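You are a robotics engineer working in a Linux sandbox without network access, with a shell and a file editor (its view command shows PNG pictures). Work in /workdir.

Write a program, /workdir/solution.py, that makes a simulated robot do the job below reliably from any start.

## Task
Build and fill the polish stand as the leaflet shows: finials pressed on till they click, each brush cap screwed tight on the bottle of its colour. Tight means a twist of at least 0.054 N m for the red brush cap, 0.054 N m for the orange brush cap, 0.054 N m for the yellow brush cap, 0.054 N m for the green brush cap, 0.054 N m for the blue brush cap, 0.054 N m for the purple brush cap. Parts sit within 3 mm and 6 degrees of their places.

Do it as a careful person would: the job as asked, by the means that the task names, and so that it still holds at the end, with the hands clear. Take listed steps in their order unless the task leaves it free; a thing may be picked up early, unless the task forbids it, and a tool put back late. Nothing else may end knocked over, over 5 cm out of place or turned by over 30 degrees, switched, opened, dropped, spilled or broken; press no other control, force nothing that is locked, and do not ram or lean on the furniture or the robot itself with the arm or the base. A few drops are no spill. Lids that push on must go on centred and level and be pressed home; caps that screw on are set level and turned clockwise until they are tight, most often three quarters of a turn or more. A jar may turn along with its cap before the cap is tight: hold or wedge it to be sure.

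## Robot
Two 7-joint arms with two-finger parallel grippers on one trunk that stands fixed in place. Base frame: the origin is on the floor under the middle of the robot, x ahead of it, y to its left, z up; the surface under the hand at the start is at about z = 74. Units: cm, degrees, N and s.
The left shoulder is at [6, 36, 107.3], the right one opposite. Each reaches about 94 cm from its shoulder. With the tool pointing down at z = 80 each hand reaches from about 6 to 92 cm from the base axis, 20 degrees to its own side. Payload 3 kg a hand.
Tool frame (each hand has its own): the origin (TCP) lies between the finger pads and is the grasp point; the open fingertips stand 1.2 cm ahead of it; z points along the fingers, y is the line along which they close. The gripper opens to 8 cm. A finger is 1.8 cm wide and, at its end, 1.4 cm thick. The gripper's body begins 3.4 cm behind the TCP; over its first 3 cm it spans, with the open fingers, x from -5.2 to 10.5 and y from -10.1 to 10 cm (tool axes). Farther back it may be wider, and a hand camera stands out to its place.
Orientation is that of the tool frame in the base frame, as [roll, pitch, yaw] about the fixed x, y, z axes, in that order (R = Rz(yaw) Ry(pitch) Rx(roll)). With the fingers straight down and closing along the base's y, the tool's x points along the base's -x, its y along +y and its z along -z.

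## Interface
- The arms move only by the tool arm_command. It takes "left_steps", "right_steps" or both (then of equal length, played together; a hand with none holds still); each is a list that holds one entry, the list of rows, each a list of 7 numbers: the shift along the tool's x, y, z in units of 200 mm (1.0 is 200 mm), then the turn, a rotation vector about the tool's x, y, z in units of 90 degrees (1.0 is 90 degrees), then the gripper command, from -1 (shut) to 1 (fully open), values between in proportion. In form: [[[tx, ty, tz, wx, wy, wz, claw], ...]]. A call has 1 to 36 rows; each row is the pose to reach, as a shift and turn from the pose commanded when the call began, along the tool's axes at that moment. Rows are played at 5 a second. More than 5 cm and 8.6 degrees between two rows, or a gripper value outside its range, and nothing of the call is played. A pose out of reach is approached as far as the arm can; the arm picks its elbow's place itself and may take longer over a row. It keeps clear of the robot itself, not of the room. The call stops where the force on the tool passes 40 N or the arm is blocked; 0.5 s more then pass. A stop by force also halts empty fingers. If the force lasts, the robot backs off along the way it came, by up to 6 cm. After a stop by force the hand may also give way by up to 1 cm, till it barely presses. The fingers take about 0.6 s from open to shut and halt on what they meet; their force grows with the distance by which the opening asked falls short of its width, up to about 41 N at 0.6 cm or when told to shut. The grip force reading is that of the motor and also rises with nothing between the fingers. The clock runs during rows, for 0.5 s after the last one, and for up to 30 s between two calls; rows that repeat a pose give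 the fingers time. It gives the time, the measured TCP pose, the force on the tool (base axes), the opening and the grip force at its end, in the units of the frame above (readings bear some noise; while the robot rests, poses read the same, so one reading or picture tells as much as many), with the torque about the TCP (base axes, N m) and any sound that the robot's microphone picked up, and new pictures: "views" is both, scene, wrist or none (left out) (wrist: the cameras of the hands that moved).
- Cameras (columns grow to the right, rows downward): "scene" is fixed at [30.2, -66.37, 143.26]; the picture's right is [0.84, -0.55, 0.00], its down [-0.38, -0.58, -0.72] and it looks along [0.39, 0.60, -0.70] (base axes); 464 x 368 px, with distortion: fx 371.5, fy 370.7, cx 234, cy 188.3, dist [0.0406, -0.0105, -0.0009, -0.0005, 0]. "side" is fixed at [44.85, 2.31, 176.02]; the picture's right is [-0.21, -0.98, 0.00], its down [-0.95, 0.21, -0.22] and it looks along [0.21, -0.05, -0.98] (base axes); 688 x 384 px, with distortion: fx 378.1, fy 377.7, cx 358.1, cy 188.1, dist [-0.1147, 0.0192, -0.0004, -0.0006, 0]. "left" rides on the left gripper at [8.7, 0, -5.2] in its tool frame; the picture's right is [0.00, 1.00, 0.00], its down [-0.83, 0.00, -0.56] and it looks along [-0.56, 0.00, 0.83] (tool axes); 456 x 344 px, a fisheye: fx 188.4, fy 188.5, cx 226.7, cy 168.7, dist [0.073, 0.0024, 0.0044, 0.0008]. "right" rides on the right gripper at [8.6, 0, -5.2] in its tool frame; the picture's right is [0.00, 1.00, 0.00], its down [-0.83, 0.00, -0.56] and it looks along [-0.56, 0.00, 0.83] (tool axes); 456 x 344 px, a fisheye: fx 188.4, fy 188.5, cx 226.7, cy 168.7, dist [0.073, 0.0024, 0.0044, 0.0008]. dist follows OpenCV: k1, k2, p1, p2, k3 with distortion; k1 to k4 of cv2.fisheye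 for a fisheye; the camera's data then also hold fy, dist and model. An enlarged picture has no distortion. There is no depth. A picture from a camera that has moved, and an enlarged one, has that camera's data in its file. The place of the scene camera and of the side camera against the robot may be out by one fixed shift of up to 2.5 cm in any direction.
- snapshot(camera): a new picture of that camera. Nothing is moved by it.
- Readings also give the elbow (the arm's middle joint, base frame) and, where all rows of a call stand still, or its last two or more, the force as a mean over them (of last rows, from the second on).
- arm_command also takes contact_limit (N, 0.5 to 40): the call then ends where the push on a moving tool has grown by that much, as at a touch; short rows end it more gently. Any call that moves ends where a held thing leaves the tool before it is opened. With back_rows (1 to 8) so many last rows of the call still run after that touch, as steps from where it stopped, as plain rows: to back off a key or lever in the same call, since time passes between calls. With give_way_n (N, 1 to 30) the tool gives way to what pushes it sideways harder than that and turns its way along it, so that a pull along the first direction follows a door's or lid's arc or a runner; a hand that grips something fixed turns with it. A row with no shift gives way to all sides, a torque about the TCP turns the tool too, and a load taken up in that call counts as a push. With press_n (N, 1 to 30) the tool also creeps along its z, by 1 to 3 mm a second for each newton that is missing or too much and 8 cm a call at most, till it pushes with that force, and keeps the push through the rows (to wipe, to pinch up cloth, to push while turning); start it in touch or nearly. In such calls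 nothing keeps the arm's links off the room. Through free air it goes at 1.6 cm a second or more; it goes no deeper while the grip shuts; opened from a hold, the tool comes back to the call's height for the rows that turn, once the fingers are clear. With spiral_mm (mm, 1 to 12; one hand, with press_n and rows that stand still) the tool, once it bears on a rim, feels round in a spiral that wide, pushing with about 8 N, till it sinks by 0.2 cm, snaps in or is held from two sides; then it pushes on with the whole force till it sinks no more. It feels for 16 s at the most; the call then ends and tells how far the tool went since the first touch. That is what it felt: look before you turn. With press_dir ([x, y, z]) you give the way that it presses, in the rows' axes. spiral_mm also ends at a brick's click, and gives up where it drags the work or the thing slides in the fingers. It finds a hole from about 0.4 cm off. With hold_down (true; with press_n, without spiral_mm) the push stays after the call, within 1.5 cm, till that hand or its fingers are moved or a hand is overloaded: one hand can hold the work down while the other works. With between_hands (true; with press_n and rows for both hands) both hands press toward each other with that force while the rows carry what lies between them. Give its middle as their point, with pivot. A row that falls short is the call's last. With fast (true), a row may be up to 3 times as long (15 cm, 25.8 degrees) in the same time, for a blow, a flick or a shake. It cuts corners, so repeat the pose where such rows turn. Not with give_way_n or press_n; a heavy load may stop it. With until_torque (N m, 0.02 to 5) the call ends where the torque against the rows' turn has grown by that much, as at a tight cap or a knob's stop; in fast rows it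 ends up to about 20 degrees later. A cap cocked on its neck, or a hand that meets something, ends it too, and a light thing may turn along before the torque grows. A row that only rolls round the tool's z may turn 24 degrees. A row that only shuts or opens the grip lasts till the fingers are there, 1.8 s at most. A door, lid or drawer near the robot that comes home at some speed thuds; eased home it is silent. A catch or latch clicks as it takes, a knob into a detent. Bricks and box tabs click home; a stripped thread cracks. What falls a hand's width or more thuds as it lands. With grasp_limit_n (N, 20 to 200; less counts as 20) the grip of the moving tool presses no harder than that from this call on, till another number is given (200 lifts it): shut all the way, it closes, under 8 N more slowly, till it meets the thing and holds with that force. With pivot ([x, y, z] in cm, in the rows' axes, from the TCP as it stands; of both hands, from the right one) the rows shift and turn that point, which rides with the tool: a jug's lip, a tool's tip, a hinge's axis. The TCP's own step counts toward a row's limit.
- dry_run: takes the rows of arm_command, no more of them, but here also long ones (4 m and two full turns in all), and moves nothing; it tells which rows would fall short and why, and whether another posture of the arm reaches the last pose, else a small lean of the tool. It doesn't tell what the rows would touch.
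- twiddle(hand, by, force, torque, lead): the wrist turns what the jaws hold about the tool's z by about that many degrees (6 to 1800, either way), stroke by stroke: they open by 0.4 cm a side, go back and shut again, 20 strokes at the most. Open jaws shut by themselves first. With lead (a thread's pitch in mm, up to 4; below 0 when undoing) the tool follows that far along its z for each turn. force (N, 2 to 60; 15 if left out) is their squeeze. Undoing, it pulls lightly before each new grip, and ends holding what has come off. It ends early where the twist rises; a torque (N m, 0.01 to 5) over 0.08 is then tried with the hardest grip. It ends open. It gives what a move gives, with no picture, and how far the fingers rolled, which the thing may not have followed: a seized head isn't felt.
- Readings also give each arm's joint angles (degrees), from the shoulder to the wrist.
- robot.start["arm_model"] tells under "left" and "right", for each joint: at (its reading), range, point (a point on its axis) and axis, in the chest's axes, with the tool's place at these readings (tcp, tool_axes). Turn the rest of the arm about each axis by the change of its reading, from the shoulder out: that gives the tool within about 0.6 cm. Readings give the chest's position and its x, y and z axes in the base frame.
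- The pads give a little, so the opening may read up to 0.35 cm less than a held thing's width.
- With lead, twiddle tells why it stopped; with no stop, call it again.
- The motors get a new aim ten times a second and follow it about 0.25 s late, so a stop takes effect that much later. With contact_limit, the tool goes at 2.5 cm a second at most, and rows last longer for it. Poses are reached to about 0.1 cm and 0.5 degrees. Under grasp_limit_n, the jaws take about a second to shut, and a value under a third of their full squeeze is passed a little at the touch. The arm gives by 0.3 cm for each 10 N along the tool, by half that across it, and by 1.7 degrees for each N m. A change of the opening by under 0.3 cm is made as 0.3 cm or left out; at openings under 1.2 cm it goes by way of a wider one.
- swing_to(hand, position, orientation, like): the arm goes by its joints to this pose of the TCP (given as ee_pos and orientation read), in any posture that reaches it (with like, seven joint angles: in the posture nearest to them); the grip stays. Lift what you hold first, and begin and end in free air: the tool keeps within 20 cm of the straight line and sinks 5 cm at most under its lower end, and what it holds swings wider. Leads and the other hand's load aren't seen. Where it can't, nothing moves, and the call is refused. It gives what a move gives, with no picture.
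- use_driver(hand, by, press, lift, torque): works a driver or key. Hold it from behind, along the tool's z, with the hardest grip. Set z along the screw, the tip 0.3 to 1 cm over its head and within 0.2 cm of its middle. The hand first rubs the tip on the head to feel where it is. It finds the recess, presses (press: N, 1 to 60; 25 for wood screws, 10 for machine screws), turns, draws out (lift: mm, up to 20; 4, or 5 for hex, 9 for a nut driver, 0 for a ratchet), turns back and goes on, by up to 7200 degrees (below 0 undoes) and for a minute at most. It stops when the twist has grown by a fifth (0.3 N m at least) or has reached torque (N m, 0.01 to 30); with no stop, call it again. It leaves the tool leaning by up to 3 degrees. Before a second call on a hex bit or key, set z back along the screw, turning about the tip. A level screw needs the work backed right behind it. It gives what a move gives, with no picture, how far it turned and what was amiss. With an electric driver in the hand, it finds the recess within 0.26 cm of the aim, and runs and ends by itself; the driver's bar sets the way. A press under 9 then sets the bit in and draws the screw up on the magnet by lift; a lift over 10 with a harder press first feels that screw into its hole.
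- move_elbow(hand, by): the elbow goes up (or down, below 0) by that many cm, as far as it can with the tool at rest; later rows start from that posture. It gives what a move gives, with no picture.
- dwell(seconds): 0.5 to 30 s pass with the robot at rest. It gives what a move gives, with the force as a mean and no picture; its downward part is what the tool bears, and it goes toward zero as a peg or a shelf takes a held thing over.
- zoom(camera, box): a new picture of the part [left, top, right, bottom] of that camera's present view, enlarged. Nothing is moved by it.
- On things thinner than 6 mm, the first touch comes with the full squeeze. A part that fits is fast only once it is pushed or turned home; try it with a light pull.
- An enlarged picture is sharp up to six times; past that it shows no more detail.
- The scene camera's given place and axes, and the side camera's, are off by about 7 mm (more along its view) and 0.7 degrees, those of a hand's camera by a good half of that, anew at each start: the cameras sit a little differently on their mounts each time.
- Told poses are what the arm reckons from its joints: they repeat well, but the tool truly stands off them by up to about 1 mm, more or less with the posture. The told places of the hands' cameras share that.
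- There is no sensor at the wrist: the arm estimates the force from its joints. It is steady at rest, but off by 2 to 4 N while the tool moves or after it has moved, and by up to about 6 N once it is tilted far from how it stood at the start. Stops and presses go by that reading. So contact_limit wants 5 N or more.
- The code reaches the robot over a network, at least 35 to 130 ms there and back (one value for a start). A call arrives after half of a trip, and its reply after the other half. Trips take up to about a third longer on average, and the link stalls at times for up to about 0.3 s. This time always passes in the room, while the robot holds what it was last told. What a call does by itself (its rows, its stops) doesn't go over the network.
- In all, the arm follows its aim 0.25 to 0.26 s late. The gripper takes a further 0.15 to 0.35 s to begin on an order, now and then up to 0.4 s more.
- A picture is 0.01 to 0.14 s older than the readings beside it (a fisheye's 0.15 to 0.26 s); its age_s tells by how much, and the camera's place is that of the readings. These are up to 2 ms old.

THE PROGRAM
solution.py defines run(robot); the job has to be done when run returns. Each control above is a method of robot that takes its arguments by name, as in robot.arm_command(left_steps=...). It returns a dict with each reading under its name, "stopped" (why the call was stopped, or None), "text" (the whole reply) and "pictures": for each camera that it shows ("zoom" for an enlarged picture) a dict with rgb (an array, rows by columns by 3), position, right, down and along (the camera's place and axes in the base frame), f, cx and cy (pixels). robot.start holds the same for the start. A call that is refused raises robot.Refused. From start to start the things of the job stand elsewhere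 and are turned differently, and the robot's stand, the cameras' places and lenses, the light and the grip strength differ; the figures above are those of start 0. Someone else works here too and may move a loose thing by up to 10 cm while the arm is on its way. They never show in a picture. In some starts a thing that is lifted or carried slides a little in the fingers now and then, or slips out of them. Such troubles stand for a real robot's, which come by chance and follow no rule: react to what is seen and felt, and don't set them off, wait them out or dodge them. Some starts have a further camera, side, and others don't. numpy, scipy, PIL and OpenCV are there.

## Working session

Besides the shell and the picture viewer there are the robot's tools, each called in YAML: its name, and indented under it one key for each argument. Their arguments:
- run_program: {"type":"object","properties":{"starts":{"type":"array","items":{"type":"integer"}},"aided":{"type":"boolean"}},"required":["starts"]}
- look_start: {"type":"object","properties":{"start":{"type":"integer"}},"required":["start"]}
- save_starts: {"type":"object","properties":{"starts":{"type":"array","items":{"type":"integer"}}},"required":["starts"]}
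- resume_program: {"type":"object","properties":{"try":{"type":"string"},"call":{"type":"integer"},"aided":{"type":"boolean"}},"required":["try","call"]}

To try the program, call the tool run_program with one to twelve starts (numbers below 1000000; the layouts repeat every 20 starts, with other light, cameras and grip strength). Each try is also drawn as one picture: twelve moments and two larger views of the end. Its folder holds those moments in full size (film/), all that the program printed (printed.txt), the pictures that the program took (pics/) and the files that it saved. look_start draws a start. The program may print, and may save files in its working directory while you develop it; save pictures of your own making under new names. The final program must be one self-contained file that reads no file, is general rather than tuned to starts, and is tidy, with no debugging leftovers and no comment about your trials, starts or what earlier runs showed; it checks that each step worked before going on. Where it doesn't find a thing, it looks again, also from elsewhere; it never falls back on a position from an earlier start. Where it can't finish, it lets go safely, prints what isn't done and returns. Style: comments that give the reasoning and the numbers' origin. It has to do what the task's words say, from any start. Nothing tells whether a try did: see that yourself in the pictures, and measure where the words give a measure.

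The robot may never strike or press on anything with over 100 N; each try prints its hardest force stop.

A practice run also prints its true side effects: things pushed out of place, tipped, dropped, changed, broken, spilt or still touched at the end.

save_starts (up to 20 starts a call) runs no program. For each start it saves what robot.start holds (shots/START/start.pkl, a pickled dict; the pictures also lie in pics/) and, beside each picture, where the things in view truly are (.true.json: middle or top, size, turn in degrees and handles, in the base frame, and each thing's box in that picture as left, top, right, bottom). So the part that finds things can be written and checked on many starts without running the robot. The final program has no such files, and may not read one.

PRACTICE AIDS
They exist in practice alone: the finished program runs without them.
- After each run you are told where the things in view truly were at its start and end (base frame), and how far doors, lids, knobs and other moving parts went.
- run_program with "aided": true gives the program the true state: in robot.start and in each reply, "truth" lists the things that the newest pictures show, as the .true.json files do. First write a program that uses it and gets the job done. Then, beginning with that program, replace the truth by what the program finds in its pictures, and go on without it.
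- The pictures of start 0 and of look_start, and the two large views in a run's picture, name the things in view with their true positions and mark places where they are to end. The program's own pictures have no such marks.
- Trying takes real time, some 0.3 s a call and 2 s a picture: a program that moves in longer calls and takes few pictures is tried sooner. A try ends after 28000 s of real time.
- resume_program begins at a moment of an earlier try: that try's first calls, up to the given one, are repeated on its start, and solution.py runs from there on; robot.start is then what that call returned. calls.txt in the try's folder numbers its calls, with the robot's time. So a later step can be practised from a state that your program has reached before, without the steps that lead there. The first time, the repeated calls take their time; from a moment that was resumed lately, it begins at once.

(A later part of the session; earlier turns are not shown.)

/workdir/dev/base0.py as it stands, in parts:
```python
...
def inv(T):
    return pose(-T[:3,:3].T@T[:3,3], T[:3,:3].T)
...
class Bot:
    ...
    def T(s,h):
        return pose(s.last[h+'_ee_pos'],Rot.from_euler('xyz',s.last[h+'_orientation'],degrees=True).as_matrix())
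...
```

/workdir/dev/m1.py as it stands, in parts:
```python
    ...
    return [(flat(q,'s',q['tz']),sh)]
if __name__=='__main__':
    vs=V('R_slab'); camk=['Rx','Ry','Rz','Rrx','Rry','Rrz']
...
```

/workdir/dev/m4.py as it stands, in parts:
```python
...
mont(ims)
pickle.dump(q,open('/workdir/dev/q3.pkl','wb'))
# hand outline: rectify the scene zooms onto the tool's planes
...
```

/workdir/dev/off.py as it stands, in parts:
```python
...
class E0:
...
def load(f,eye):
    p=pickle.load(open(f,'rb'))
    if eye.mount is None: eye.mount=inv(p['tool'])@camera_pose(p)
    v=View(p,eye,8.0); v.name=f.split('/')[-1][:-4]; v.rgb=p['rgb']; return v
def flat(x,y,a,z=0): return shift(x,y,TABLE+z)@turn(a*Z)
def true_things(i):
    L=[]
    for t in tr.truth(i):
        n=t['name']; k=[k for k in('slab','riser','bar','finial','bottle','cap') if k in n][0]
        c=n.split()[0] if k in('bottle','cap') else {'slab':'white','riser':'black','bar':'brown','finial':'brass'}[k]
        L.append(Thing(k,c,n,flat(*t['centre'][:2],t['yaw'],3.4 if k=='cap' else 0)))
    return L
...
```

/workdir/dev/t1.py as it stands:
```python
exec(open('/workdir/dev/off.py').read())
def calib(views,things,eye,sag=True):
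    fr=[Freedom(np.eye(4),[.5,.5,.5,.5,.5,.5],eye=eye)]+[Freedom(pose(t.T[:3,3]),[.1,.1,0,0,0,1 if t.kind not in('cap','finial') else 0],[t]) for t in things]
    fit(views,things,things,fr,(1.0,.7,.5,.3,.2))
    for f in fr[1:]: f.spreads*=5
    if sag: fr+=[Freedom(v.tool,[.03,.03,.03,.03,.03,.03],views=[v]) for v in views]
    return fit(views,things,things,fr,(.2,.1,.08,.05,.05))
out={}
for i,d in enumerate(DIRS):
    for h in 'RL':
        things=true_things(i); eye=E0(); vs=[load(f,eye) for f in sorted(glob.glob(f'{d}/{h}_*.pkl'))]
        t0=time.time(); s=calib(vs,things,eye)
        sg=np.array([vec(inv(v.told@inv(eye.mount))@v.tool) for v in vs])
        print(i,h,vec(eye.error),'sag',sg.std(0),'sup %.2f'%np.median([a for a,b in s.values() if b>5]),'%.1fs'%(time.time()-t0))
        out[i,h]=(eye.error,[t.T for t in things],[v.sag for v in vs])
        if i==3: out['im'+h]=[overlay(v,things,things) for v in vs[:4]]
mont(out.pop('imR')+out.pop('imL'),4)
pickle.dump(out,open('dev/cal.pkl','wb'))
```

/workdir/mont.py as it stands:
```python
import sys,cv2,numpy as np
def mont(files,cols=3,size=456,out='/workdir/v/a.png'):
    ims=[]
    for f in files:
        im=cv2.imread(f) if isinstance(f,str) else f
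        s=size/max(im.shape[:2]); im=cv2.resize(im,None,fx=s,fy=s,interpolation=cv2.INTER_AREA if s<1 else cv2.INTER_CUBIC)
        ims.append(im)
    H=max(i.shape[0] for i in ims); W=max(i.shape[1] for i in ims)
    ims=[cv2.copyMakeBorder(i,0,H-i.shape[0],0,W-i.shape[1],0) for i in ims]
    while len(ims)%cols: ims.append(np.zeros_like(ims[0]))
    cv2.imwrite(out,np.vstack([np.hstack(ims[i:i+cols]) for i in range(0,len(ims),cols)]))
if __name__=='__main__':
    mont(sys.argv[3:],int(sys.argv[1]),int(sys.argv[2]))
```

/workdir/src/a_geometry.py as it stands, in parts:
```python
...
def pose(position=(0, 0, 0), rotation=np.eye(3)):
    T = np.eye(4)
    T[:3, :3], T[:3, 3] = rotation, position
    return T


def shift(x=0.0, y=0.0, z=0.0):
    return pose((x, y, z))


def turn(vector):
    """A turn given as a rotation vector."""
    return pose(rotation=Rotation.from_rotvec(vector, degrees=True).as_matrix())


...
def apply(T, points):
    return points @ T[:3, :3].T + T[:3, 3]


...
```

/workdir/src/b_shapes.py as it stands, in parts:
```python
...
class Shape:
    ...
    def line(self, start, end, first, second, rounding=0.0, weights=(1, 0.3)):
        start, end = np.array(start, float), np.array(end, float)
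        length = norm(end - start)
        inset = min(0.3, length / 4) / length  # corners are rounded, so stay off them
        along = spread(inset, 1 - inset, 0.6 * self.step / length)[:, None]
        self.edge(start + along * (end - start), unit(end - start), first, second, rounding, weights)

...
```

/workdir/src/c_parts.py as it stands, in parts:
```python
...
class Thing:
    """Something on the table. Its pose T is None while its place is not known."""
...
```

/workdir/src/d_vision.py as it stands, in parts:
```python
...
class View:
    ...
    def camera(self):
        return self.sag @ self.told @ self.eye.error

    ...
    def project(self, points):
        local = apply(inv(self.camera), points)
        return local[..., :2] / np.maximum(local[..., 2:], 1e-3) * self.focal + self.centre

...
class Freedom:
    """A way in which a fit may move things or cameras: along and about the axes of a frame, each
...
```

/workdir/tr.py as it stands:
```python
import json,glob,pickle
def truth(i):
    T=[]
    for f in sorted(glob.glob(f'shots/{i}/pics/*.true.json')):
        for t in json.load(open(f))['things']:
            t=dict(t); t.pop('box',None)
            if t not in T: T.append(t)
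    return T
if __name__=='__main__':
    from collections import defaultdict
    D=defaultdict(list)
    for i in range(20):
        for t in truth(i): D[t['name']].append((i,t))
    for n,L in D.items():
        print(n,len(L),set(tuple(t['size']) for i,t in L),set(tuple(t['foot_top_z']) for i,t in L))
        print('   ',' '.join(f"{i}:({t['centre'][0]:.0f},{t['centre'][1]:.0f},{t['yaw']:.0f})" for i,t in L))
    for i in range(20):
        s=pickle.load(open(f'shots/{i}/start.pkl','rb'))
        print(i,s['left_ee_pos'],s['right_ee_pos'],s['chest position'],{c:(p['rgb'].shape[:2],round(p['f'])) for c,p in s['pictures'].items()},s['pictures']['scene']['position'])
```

View /workdir/v/a.png

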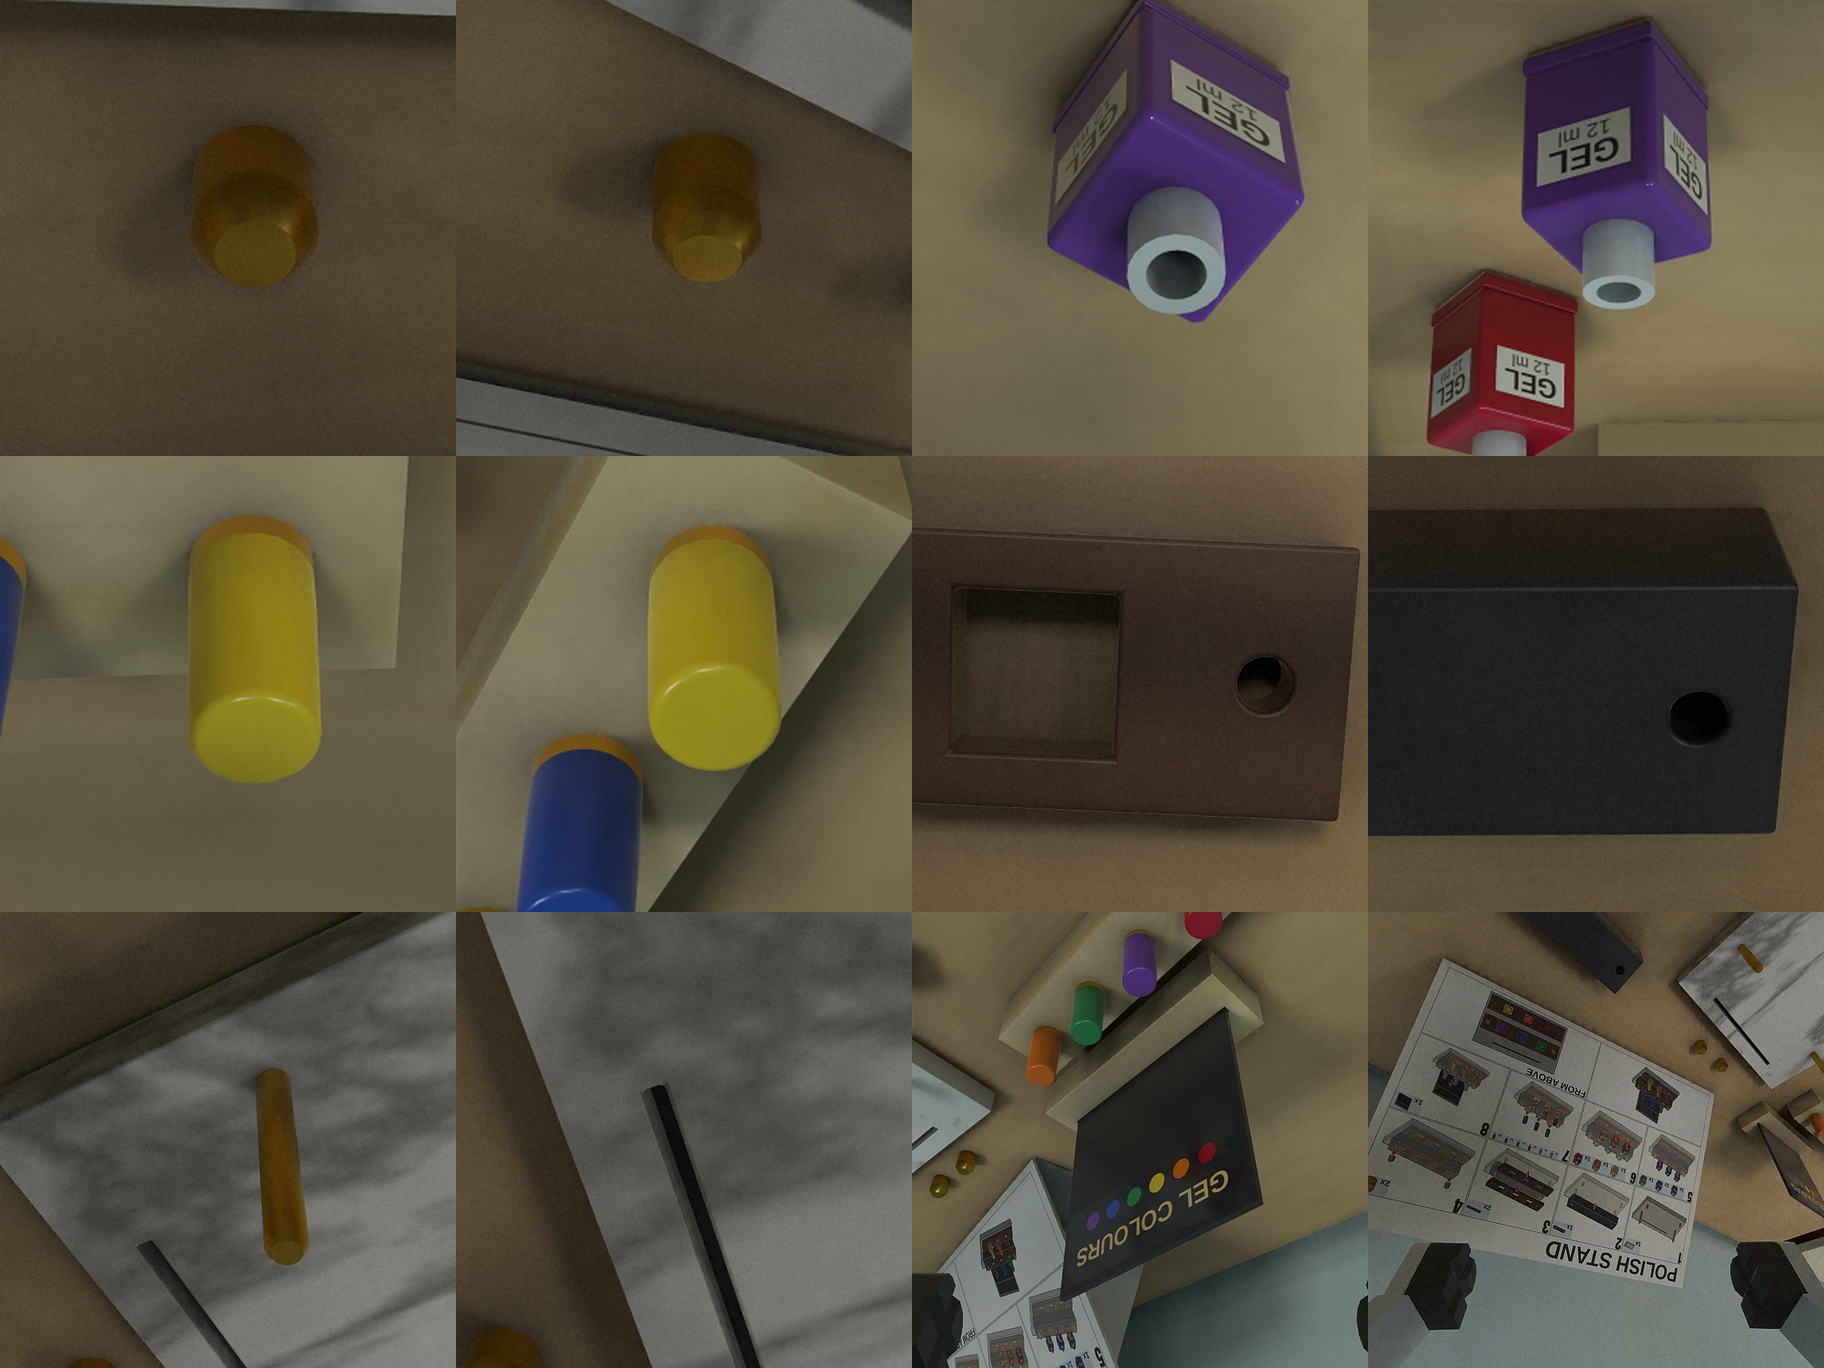

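```bash
cd /workdir; python3 -c "
import tr
for t in tr.truth(2): print(t)
" | cut -c1-200; python3 - <<'E'
s=open('/workdir/dev/off.py').read()
s=s.replace("""n=t['name']; k=[k for k in('slab','riser','bar','finial','bottle','cap') if k in n][0]
""","""n=t['name']; k=([k for k in('slab','riser','bar','finial','bottle','cap') if k in n]+['sign'])[0]
""").replace("'finial':'brass'}","'finial':'brass','sign':'black'}").replace("3.4 if k=='cap' else 0","{'cap':3.4,'sign':.4}.get(k,0)")
open('/workdir/dev/off.py','w').write(s)
E
python3 dev/t1.py
```

```text
{'name': 'marble slab', 'centre': [67.9, -20.0, 78.0], 'size': [23.6, 16.0, 8.0], 'yaw': -93.0, 'tilt': 0, 'foot_top_z': [74.0, 82.0]}
{'name': 'riser block', 'centre': [78.4, -48.5, 75.7], 'size': [22.4, 4.6, 3.4], 'yaw': -90.0, 'tilt': 0, 'foot_top_z': [74.0, 77.4]}
{'name': 'well bar', 'centre': [47.4, -37.0, 74.7], 'size': [22.4, 4.6, 1.4], 'yaw': -93.0, 'tilt': 0, 'foot_top_z': [74.0, 75.4]}
{'name': 'well bar', 'centre': [60.5, -47.7, 74.7], 'size': [22.4, 4.6, 1.4], 'yaw': -60.0, 'tilt': 0, 'foot_top_z': [74.0, 75.4]}
{'name': 'colour sign', 'centre': [81.3, 2.8, 82.6], 'size': [14.0, 0.4, 16.5], 'yaw': -89.0, 'tilt': 0, 'foot_top_z': [74.4, 90.9]}
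{'name': 'red polish bottle', 'centre': [65.1, -3.7, 76.3], 'size': [2.6, 2.6, 4.7], 'yaw': -123.0, 'tilt': 0, 'foot_top_z': [74.0, 78.7]}
{'name': 'orange polish bottle', 'centre': [50.3, -7.4, 76.3], 'size': [2.6, 2.6, 4.7], 'yaw': -122.0, 'tilt': 0, 'foot_top_z': [74.0, 78.7]}
{'name': 'yellow polish bottle', 'centre': [67.2, 18.8, 76.3], 'size': [2.6, 2.6, 4.7], 'yaw': -69.0, 'tilt': 0, 'foot_top_z': [74.0, 78.7]}
{'name': 'green polish bottle', 'centre': [66.0, 9.4, 76.3], 'size': [2.6, 2.6, 4.7], 'yaw': -126.0, 'tilt': 0, 'foot_top_z': [74.0, 78.7]}
{'name': 'blue polish bottle', 'centre': [49.2, 4.4, 76.3], 'size': [2.6, 2.6, 4.7], 'yaw': -94.0, 'tilt': 0, 'foot_top_z': [74.0, 78.7]}
{'name': 'purple polish bottle', 'centre': [55.7, -1.2, 76.3], 'size': [2.6, 2.6, 4.7], 'yaw': -63.0, 'tilt': 0, 'foot_top_z': [74.0, 78.7]}
{'name': 'brass finial', 'centre': [79.1, -17.2, 74.9], 'size': [1.6, 1.6, 1.9], 'yaw': -115.0, 'tilt': 0, 'foot_top_z': [74.0, 75.9]}
{'name': 'brass finial', 'centre': [79.3, -22.1, 74.9], 'size': [1.6, 1.6, 1.9], 'yaw': -89.0, 'tilt': 0, 'foot_top_z': [74.0, 75.9]}
{'name': 'red brush cap', 'centre': [74.2, 13.4, 77.8], 'size': [1.8, 1.8, 6.4], 'yaw': -88.0, 'tilt': 0, 'foot_top_z': [74.6, 81.0]}
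{'name': 'orange brush cap', 'centre': [74.6, 0.8, 77.8], 'size': [1.8, 1.8, 6.4], 'yaw': -88.0, 'tilt': 0, 'foot_top_z': [74.6, 81.0]}
{'name': 'yellow brush cap', 'centre': [73.8, 21.8, 77.8], 'size': [1.8, 1.8, 6.4], 'yaw': -88.0, 'tilt': 0, 'foot_top_z': [74.6, 81.0]}
0 R [0. 0. 0. 0. 0. 0.] sag [0. 0. 0. 0. 0. 0.] sup nan 0.1s
0 L [0. 0. 0. 0. 0. 0.] sag [0. 0. 0. 0. 0. 0.] sup nan 0.1s
1 R [0. 0. 0. 0. 0. 0.] sag [0. 0. 0. 0. 0. 0.] sup nan 0.1s
1 L [0. 0. 0. 0. 0. 0.] sag [0. 0. 0. 0. 0. 0.] sup nan 0.1s
2 R [0. 0. 0. 0. 0. 0.] sag [0. 0. 0. 0. 0. 0.] sup nan 0.1s
2 L [0. 0. 0. 0. 0. 0.] sag [0. 0. 0. 0. 0. 0.] sup nan 0.1s
3 R [0. 0. 0. 0. 0. 0.] sag [0. 0. 0. 0. 0. 0.] sup nan 0.1s
3 L [0. 0. 0. 0. 0. 0.] sag [0. 0. 0. 0. 0. 0.] sup nan 0.1s
4 R [0. 0. 0. 0. 0. 0.] sag [0. 0. 0. 0. 0. 0.] sup nan 0.1s
4 L [0. 0. 0. 0. 0. 0.] sag [0. 0. 0. 0. 0. 0.] sup nan 0.1s
5 R [0. 0. 0. 0. 0. 0.] sag [0. 0. 0. 0. 0. 0.] sup nan 0.1s
5 L [0. 0. 0. 0. 0. 0.] sag [0. 0. 0. 0. 0. 0.] sup nan 0.1s
6 R [0. 0. 0. 0. 0. 0.] sag [0. 0. 0. 0. 0. 0.] sup nan 0.1s
6 L [0. 0. 0. 0. 0. 0.] sag [0. 0. 0. 0. 0. 0.] sup nan 0.1s
7 R [0. 0. 0. 0. 0. 0.] sag [0. 0. 0. 0. 0. 0.] sup nan 0.1s
7 L [0. 0. 0. 0. 0. 0.] sag [0. 0. 0. 0. 0. 0.] sup nan 0.1s
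8 R [0. 0. 0. 0. 0. 0.] sag [0. 0. 0. 0. 0. 0.] sup nan 0.1s
8 L [0. 0. 0. 0. 0. 0.] sag [0. 0. 0. 0. 0. 0.] sup nan 0.1s
9 R [0. 0. 0. 0. 0. 0.] sag [0. 0. 0. 0. 0. 0.] sup nan 0.1s
9 L [0. 0. 0. 0. 0. 0.] sag [0. 0. 0. 0. 0. 0.] sup nan 0.1s
10 R [0. 0. 0. 0. 0. 0.] sag [0. 0. 0. 0. 0. 0.] sup nan 0.1s
10 L [0. 0. 0. 0. 0. 0.] sag [0. 0. 0. 0. 0. 0.] sup nan 0.1s
11 R [0. 0. 0. 0. 0. 0.] sag [0. 0. 0. 0. 0. 0.] sup nan 0.1s
11 L [0. 0. 0. 0. 0. 0.] sag [0. 0. 0. 0. 0. 0.] sup nan 0.1s
12 R [0. 0. 0. 0. 0. 0.] sag [0. 0. 0. 0. 0. 0.] sup nan 0.1s
12 L [0. 0. 0. 0. 0. 0.] sag [0. 0. 0. 0. 0. 0.] sup nan 0.1s
13 R [0. 0. 0. 0. 0. 0.] sag [0. 0. 0. 0. 0. 0.] sup nan 0.1s
13 L [0. 0. 0. 0. 0. 0.] sag [0. 0. 0. 0. 0. 0.] sup nan 0.1s
14 R [0. 0. 0. 0. 0. 0.] sag [0. 0. 0. 0. 0. 0.] sup nan 0.1s
14 L [0. 0. 0. 0. 0. 0.] sag [0. 0. 0. 0. 0. 0.] sup nan 0.1s
15 R [0. 0. 0. 0. 0. 0.] sag [0. 0. 0. 0. 0. 0.] sup nan 0.1s
15 L [0. 0. 0. 0. 0. 0.] sag [0. 0. 0. 0. 0. 0.] sup nan 0.1s
16 R [0. 0. 0. 0. 0. 0.] sag [0. 0. 0. 0. 0. 0.] sup nan 0.1s
16 L [0. 0. 0. 0. 0. 0.] sag [0. 0. 0. 0. 0. 0.] sup nan 0.1s
17 R [0. 0. 0. 0. 0. 0.] sag [0. 0. 0. 0. 0. 0.] sup nan 0.1s
17 L [0. 0. 0. 0. 0. 0.] sag [0. 0. 0. 0. 0. 0.] sup nan 0.1s
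18 R [0. 0. 0. 0. 0. 0.] sag [0. 0. 0. 0. 0. 0.] sup nan 0.1s
18 L [0. 0. 0. 0. 0. 0.] sag [0. 0. 0. 0. 0. 0.] sup nan 0.1s
19 R [0. 0. 0. 0. 0. 0.] sag [0. 0. 0. 0. 0. 0.] sup nan 0.1s
19 L [0. 0. 0. 0. 0. 0.] sag [0. 0. 0. 0. 0. 0.] sup nan 0.1s
numpy/_core/fromnumeric.py:3860: RuntimeWarning: Mean of empty slice.
  return _methods._mean(a, axis=axis, dtype=dtype,
numpy/_core/_methods.py:144: RuntimeWarning: invalid value encountered in scalar divide
  ret = ret.dtype.type(ret / rcount)
```

```bash
cd /workdir; sed -i 's/hit = (enter < leave) \& (enter < 1) \& (leave > 0)/hit = (enter < leave) \& (enter < 1) \& (enter > 0)/' src/b_shapes.py; python3 dev/t1.py | cut -c1-130
```

```text
0 R [ 0.257 -0.104 -0.013  0.095 -0.469  0.051] sag [0.021 0.014 0.024 0.012 0.01  0.014] sup 0.88 1.6s
0 L [ 0.006  0.106 -0.413 -0.241  0.084 -0.21 ] sag [0.016 0.041 0.053 0.016 0.013 0.033] sup 0.86 2.1s
1 R [-0.085  0.093  0.364  0.035 -0.267  0.292] sag [0.026 0.028 0.024 0.027 0.03  0.026] sup 0.91 1.6s
1 L [ 0.151  0.03   0.391  0.421  0.5   -0.083] sag [0.044 0.072 0.046 0.036 0.035 0.033] sup 0.90 2.3s
2 R [-0.01  -0.006  0.266 -0.044 -0.169 -0.27 ] sag [0.035 0.014 0.045 0.021 0.017 0.018] sup 0.88 1.6s
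2 L [ 0.021 -0.04  -0.88   0.17   0.219  0.202] sag [0.033 0.064 0.047 0.035 0.029 0.031] sup 0.84 2.0s
3 R [ 0.524  0.239 -1.087  0.201  0.187  0.055] sag [0.012 0.013 0.012 0.016 0.01  0.023] sup 0.89 1.8s
3 L [ 0.664 -0.283  0.476  0.261  0.003  0.076] sag [0.01  0.046 0.028 0.021 0.016 0.021] sup 0.84 2.0s
4 R [-0.115 -0.123  0.307 -0.363 -0.124  0.307] sag [0.04  0.018 0.03  0.028 0.02  0.024] sup 0.94 1.3s
4 L [-0.359  0.44  -0.827 -0.267  0.593 -0.153] sag [0.046 0.07  0.065 0.034 0.029 0.036] sup 0.90 2.2s
5 R [-0.037 -0.06   0.191 -0.231  0.328  0.43 ] sag [0.022 0.024 0.034 0.021 0.016 0.042] sup 0.90 1.5s
5 L [-0.251  0.027 -0.46   0.253  0.274 -0.28 ] sag [0.037 0.064 0.053 0.036 0.024 0.027] sup 0.89 1.9s
6 R [ 0.105  0.318 -0.598 -0.032 -0.156  0.017] sag [0.019 0.018 0.028 0.018 0.014 0.03 ] sup 0.86 1.6s
6 L [-0.185  0.348 -0.051  0.123  0.379 -0.059] sag [0.037 0.065 0.055 0.035 0.028 0.042] sup 0.92 2.4s
7 R [ 0.157  0.003 -0.484 -0.19  -0.075 -0.094] sag [0.025 0.01  0.036 0.016 0.018 0.021] sup 0.86 1.5s
7 L [ 0.065  0.047  0.776  0.237 -0.051 -0.355] sag [0.044 0.071 0.058 0.035 0.023 0.031] sup 0.92 2.2s
8 R [ 0.26   0.324 -0.534  0.191 -0.069 -0.322] sag [0.02  0.019 0.033 0.016 0.013 0.027] sup 0.85 1.6s
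8 L [ 0.123 -0.058 -0.078  0.148  0.16   0.188] sag [0.038 0.08  0.052 0.037 0.018 0.03 ] sup 0.90 2.2s
9 R [ 0.312  0.123 -0.661 -0.037 -0.33  -0.181] sag [0.016 0.032 0.03  0.022 0.005 0.02 ] sup 0.94 1.6s
9 L [ 0.107 -0.071 -0.388 -0.095  0.393 -0.264] sag [0.029 0.065 0.042 0.035 0.027 0.025] sup 0.86 2.3s
10 R [-0.035  0.062 -0.609  0.116 -0.08   0.171] sag [0.026 0.022 0.049 0.025 0.029 0.014] sup 0.84 1.4s
10 L [-0.431  0.431 -0.112 -0.255  0.103  0.175] sag [0.042 0.045 0.044 0.02  0.024 0.04 ] sup 0.84 2.4s
11 R [ 0.115  0.208 -0.504  0.325  0.516  0.196] sag [0.027 0.016 0.033 0.028 0.021 0.018] sup 0.90 1.6s
11 L [ 0.057 -0.326  0.549 -0.379  0.384  0.098] sag [0.036 0.058 0.04  0.035 0.02  0.033] sup 0.89 2.3s
12 R [ 0.261  0.193 -0.972  0.191  0.33   0.124] sag [0.018 0.015 0.039 0.016 0.022 0.024] sup 0.87 1.6s
12 L [-0.126  0.364 -0.935 -0.037  0.64   0.228] sag [0.029 0.095 0.06  0.045 0.019 0.043] sup 0.90 2.2s
13 R [-0.364  0.1    0.86   0.148  0.437 -0.007] sag [0.017 0.036 0.049 0.026 0.012 0.046] sup 0.91 1.8s
13 L [ 0.002 -0.063 -0.137 -0.222 -0.163  0.526] sag [0.046 0.087 0.047 0.047 0.038 0.051] sup 0.89 2.2s
14 R [ 0.168  0.248 -0.554 -0.073 -0.42   0.325] sag [0.018 0.018 0.043 0.021 0.022 0.018] sup 0.85 1.6s
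14 L [-0.166  0.123 -1.165 -0.216  0.228 -0.134] sag [0.031 0.065 0.033 0.033 0.023 0.032] sup 0.91 2.2s
15 R [ 0.531  0.428 -0.515 -0.128 -0.215  0.783] sag [0.021 0.015 0.036 0.015 0.025 0.016] sup 0.93 1.7s
15 L [ 0.024 -0.179 -0.391  0.299  0.087  0.216] sag [0.026 0.059 0.05  0.028 0.018 0.036] sup 0.91 2.3s
16 R [-0.093  0.044 -0.114  0.126  0.107 -0.39 ] sag [0.021 0.022 0.033 0.014 0.017 0.022] sup 0.89 1.7s
16 L [-0.221  0.137 -0.234  0.087  0.331 -0.061] sag [0.047 0.068 0.044 0.034 0.024 0.026] sup 0.88 2.0s
17 R [-0.3    0.287  0.255 -0.079  0.057 -0.19 ] sag [0.026 0.007 0.03  0.014 0.014 0.019] sup 0.81 1.8s
17 L [ 0.499  0.065  0.494 -0.386  0.094 -0.219] sag [0.017 0.056 0.032 0.035 0.005 0.019] sup 0.86 2.1s
18 R [ 0.08   0.084  0.536 -0.004  0.135  0.048] sag [0.011 0.026 0.037 0.021 0.018 0.022] sup 0.90 1.5s
18 L [-0.05   0.131 -0.533 -0.309  0.135  0.268] sag [0.034 0.071 0.046 0.036 0.03  0.038] sup 0.91 2.1s
19 R [-0.089 -0.162  0.492  0.1    0.296 -0.229] sag [0.031 0.018 0.052 0.026 0.019 0.036] sup 0.88 1.5s
19 L [-0.261 -0.156  0.231  0.028  0.131  0.332] sag [0.028 0.063 0.044 0.031 0.026 0.025] sup 0.90 2.2s
```

View /workdir/v/a.png

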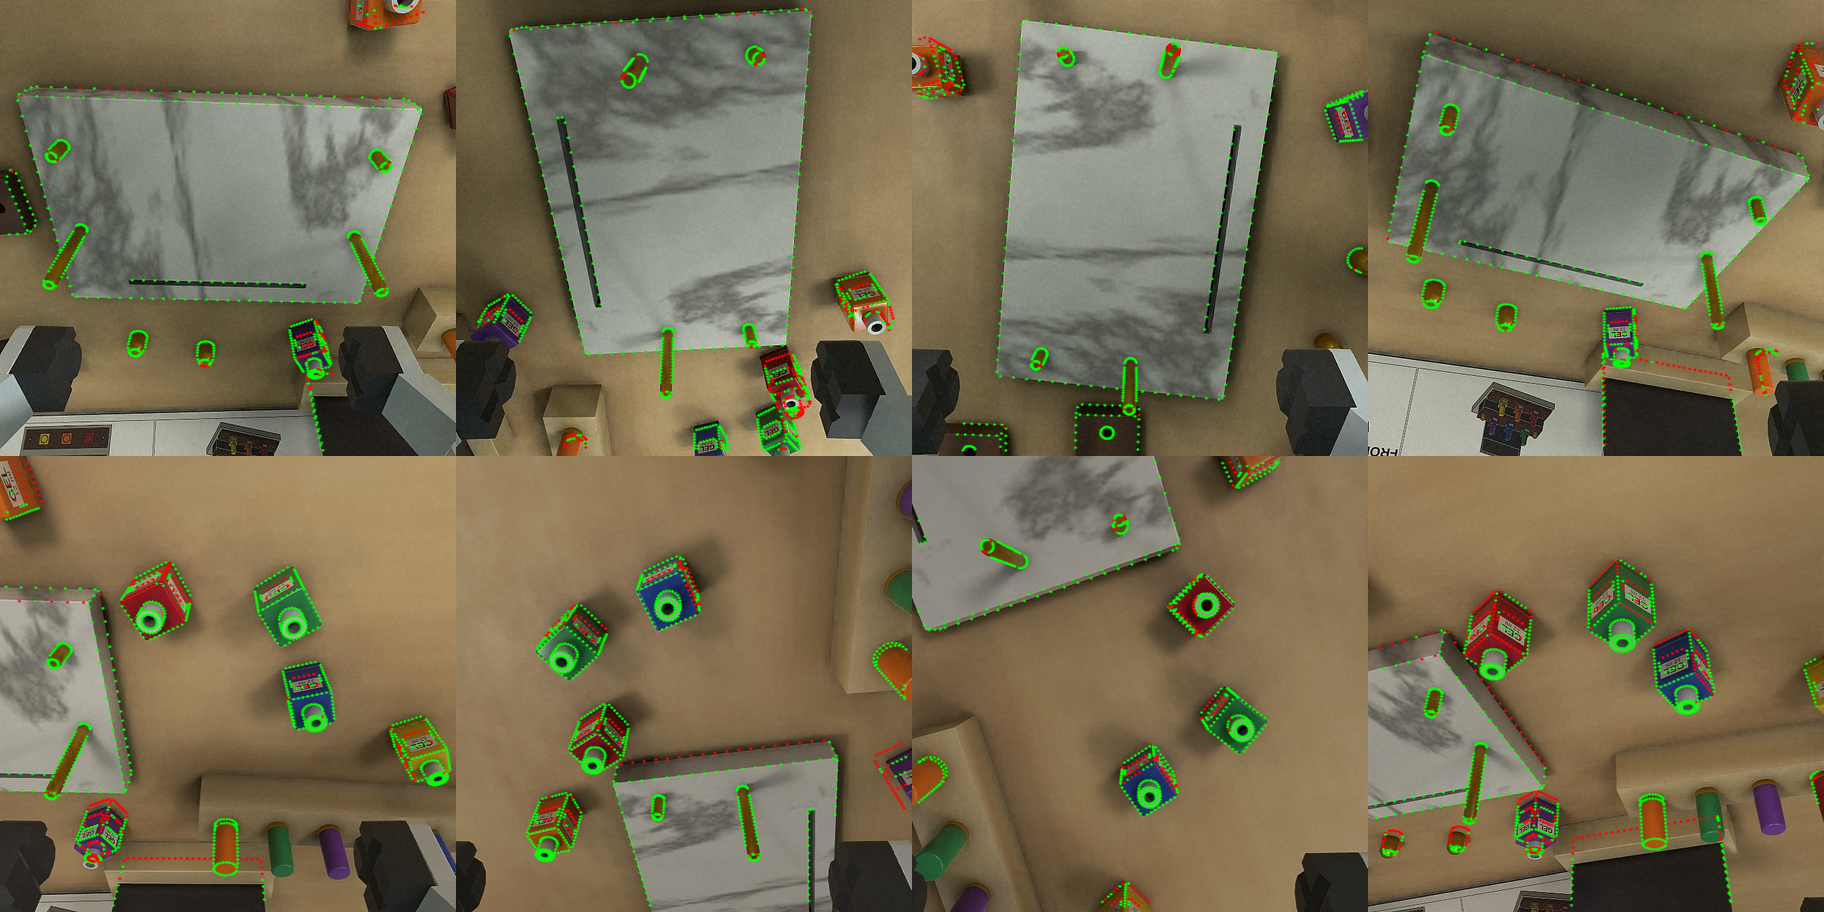

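```bash
cd /workdir; cat > dev/t2.py <<'E'
exec(open('/workdir/dev/off.py').read())
q=pickle.load(open('dev/q3.pkl','rb')); print({k:round(float(v),3) for k,v in q.items()})
E
python3 dev/t2.py; cat > dev/t2.py <<'E'
exec(open('/workdir/dev/off.py').read())
q=pickle.load(open('dev/q3.pkl','rb'))
def start2():
    things=true_things(2); things=[t for t in things if t.kind!='cap']
    rack=Thing('rack','pale',T=flat(q['kx'],q['ky'],q['ka'])); things+=[rack,Thing('holder','pale',T=flat(q['gx'],q['gy'],q['ga']))]
    things+=[Thing('cap',c,T=rack.T@shift((2.5-i)*4.2,0,3.4)) for i,c in enumerate('orange green purple red blue yellow'.split())]
    G={}
    for h in 'RL':
        eye=E0(); vs=[load(f,eye) for f in sorted(glob.glob(f'runs/007_start2/{h}_*.pkl'))]
        M=np.array([8.7,0,-5.2]); R=turn([q[h+'r'+a] for a in'xyz'])[:3,:3]
        eye.error=inv(eye.mount)@pose(M-R@M+[q[h+a] for a in'xyz'],R)@eye.mount; G[h]=(eye,vs)
    return things,G
if __name__=='__main__':
    things,G=start2(); eye,vs=G['L']; b=[t for t in things if t.name.startswith('purple pol')][0]
    bv=[v for v in vs if 'bot' in v.name]; print(fit(bv,[b],things,[Freedom(pose(b.T[:3,3]),[.1,.1,0,0,0,1],[b])],(.1,.05)))
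    ims=[]
    for v in bv:
        e=apply(inv(b.T),v.camera[:3,3]); k=round(np.degrees(np.arctan2(e[1],e[0]))/90)
        u,z=np.meshgrid(np.arange(-2,2,.01),np.arange(4,-.5,-.01)); P=np.stack([0*u+1.3,u,z],-1)
        px=v.project(apply(b.T@turn(90*k*Z),P)).astype(np.float32); im=cv2.remap(v.rgb[:,:,::-1].copy(),px,None,cv2.INTER_CUBIC)
        for a in range(0,450,50): cv2.line(im,(a,0),(a,450),(0,160,0)); cv2.line(im,(0,a),(400,a),(0,160,0))
        cv2.putText(im,str(k%4),(5,20),0,.7,(255,255,255)); ims.append(im)
    mont(ims[-4:],4)
E
python3 dev/t2.py
```

```text
{'Lx': -0.239, 'Ly': -0.522, 'Lz': -0.586, 'Lrx': -0.313, 'Lry': -0.306, 'Lrz': -0.359, 'Rx': -0.263, 'Ry': -0.213, 'Rz': 0.214, 'Rrx': -0.087, 'Rry': 0.138, 'Rrz': 0.015, 'c0': 0.03, 'sx': 67.875, 'sy': -19.899, 'sa': -92.546, 'st': 2.204, 'px': 9.796, 'py': 1.201, 'pr': 0.387, 'pc': 0.3, 'pr2': 0.279, 'ny': -5.003, 'nh': 3.922, 'ly': 6.196, 'lx': 7.046, 'lw': 0.244, 'tz': 74.0, 'ph': 8.027, 'shx': 11.761, 'shy': 7.996, 'bx': 47.355, 'by': -36.922, 'ba': -92.823, 'hr': 0.476, 'wx': 5.997, 'ww': 1.383, 'bh': 1.396, 'bhx': 11.175, 'bhy': 2.292, 'rx': 78.41, 'ry': -48.348, 'ra': -89.911, 'rr': 0.457, 'rh': 3.338, 'fx': 79.274, 'fy': -21.964, 'fa': 0.0, 'fr': 0.784, 'fr2': 0.501, 'fc': 1.3, 'fh': 1.856, 'Bpx': 55.682, 'Bpy': -1.173, 'Bpa': -62.238, 'Brx': 65.066, 'Bry': -3.76, 'Bra': -122.279, 'Box': 50.316, 'Boy': -7.458, 'Boa': -121.366, 'Byx': 67.199, 'Byy': 18.828, 'Bya': -68.683, 'Bgx': 66.003, 'Bgy': 9.444, 'Bga': -125.755, 'Bux': 49.155, 'Buy': 4.375, 'Bua': -94.117, 'bw': 1.258, 'bs': 3.51, 'nr': 0.622, 'ni': 0.376, 'nb': 3.592, 'bt': 4.7, 'fw': 1.297, 'fz': 0.429, 'kx': 74.228, 'ky': 11.296, 'ka': -87.803, 'kh': 3.345, 'khx': 12.717, 'khy': 2.227, 'cr': 0.879, 'ct': 6.903, 'cs': 4.211, 'cb': 0.4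, 'gx': 81.335, 'gy': 2.78, 'ga': -88.559, 'gh': 2.84, 'ghx': 8.032, 'ghy': 2.485, 'sh': 16.848, 'sw': 7.023, 'stt': 0.2, 'ex': 87.209, 'ey': -33.532, 'ea': -79.128, 'ew': 21.068, 'el': 27.23, 'et': 60.49}
{<__main__.Thing object at 0x7fb3ea74cf50>: (np.float64(0.7393250272166445), np.float64(826.7))}
```

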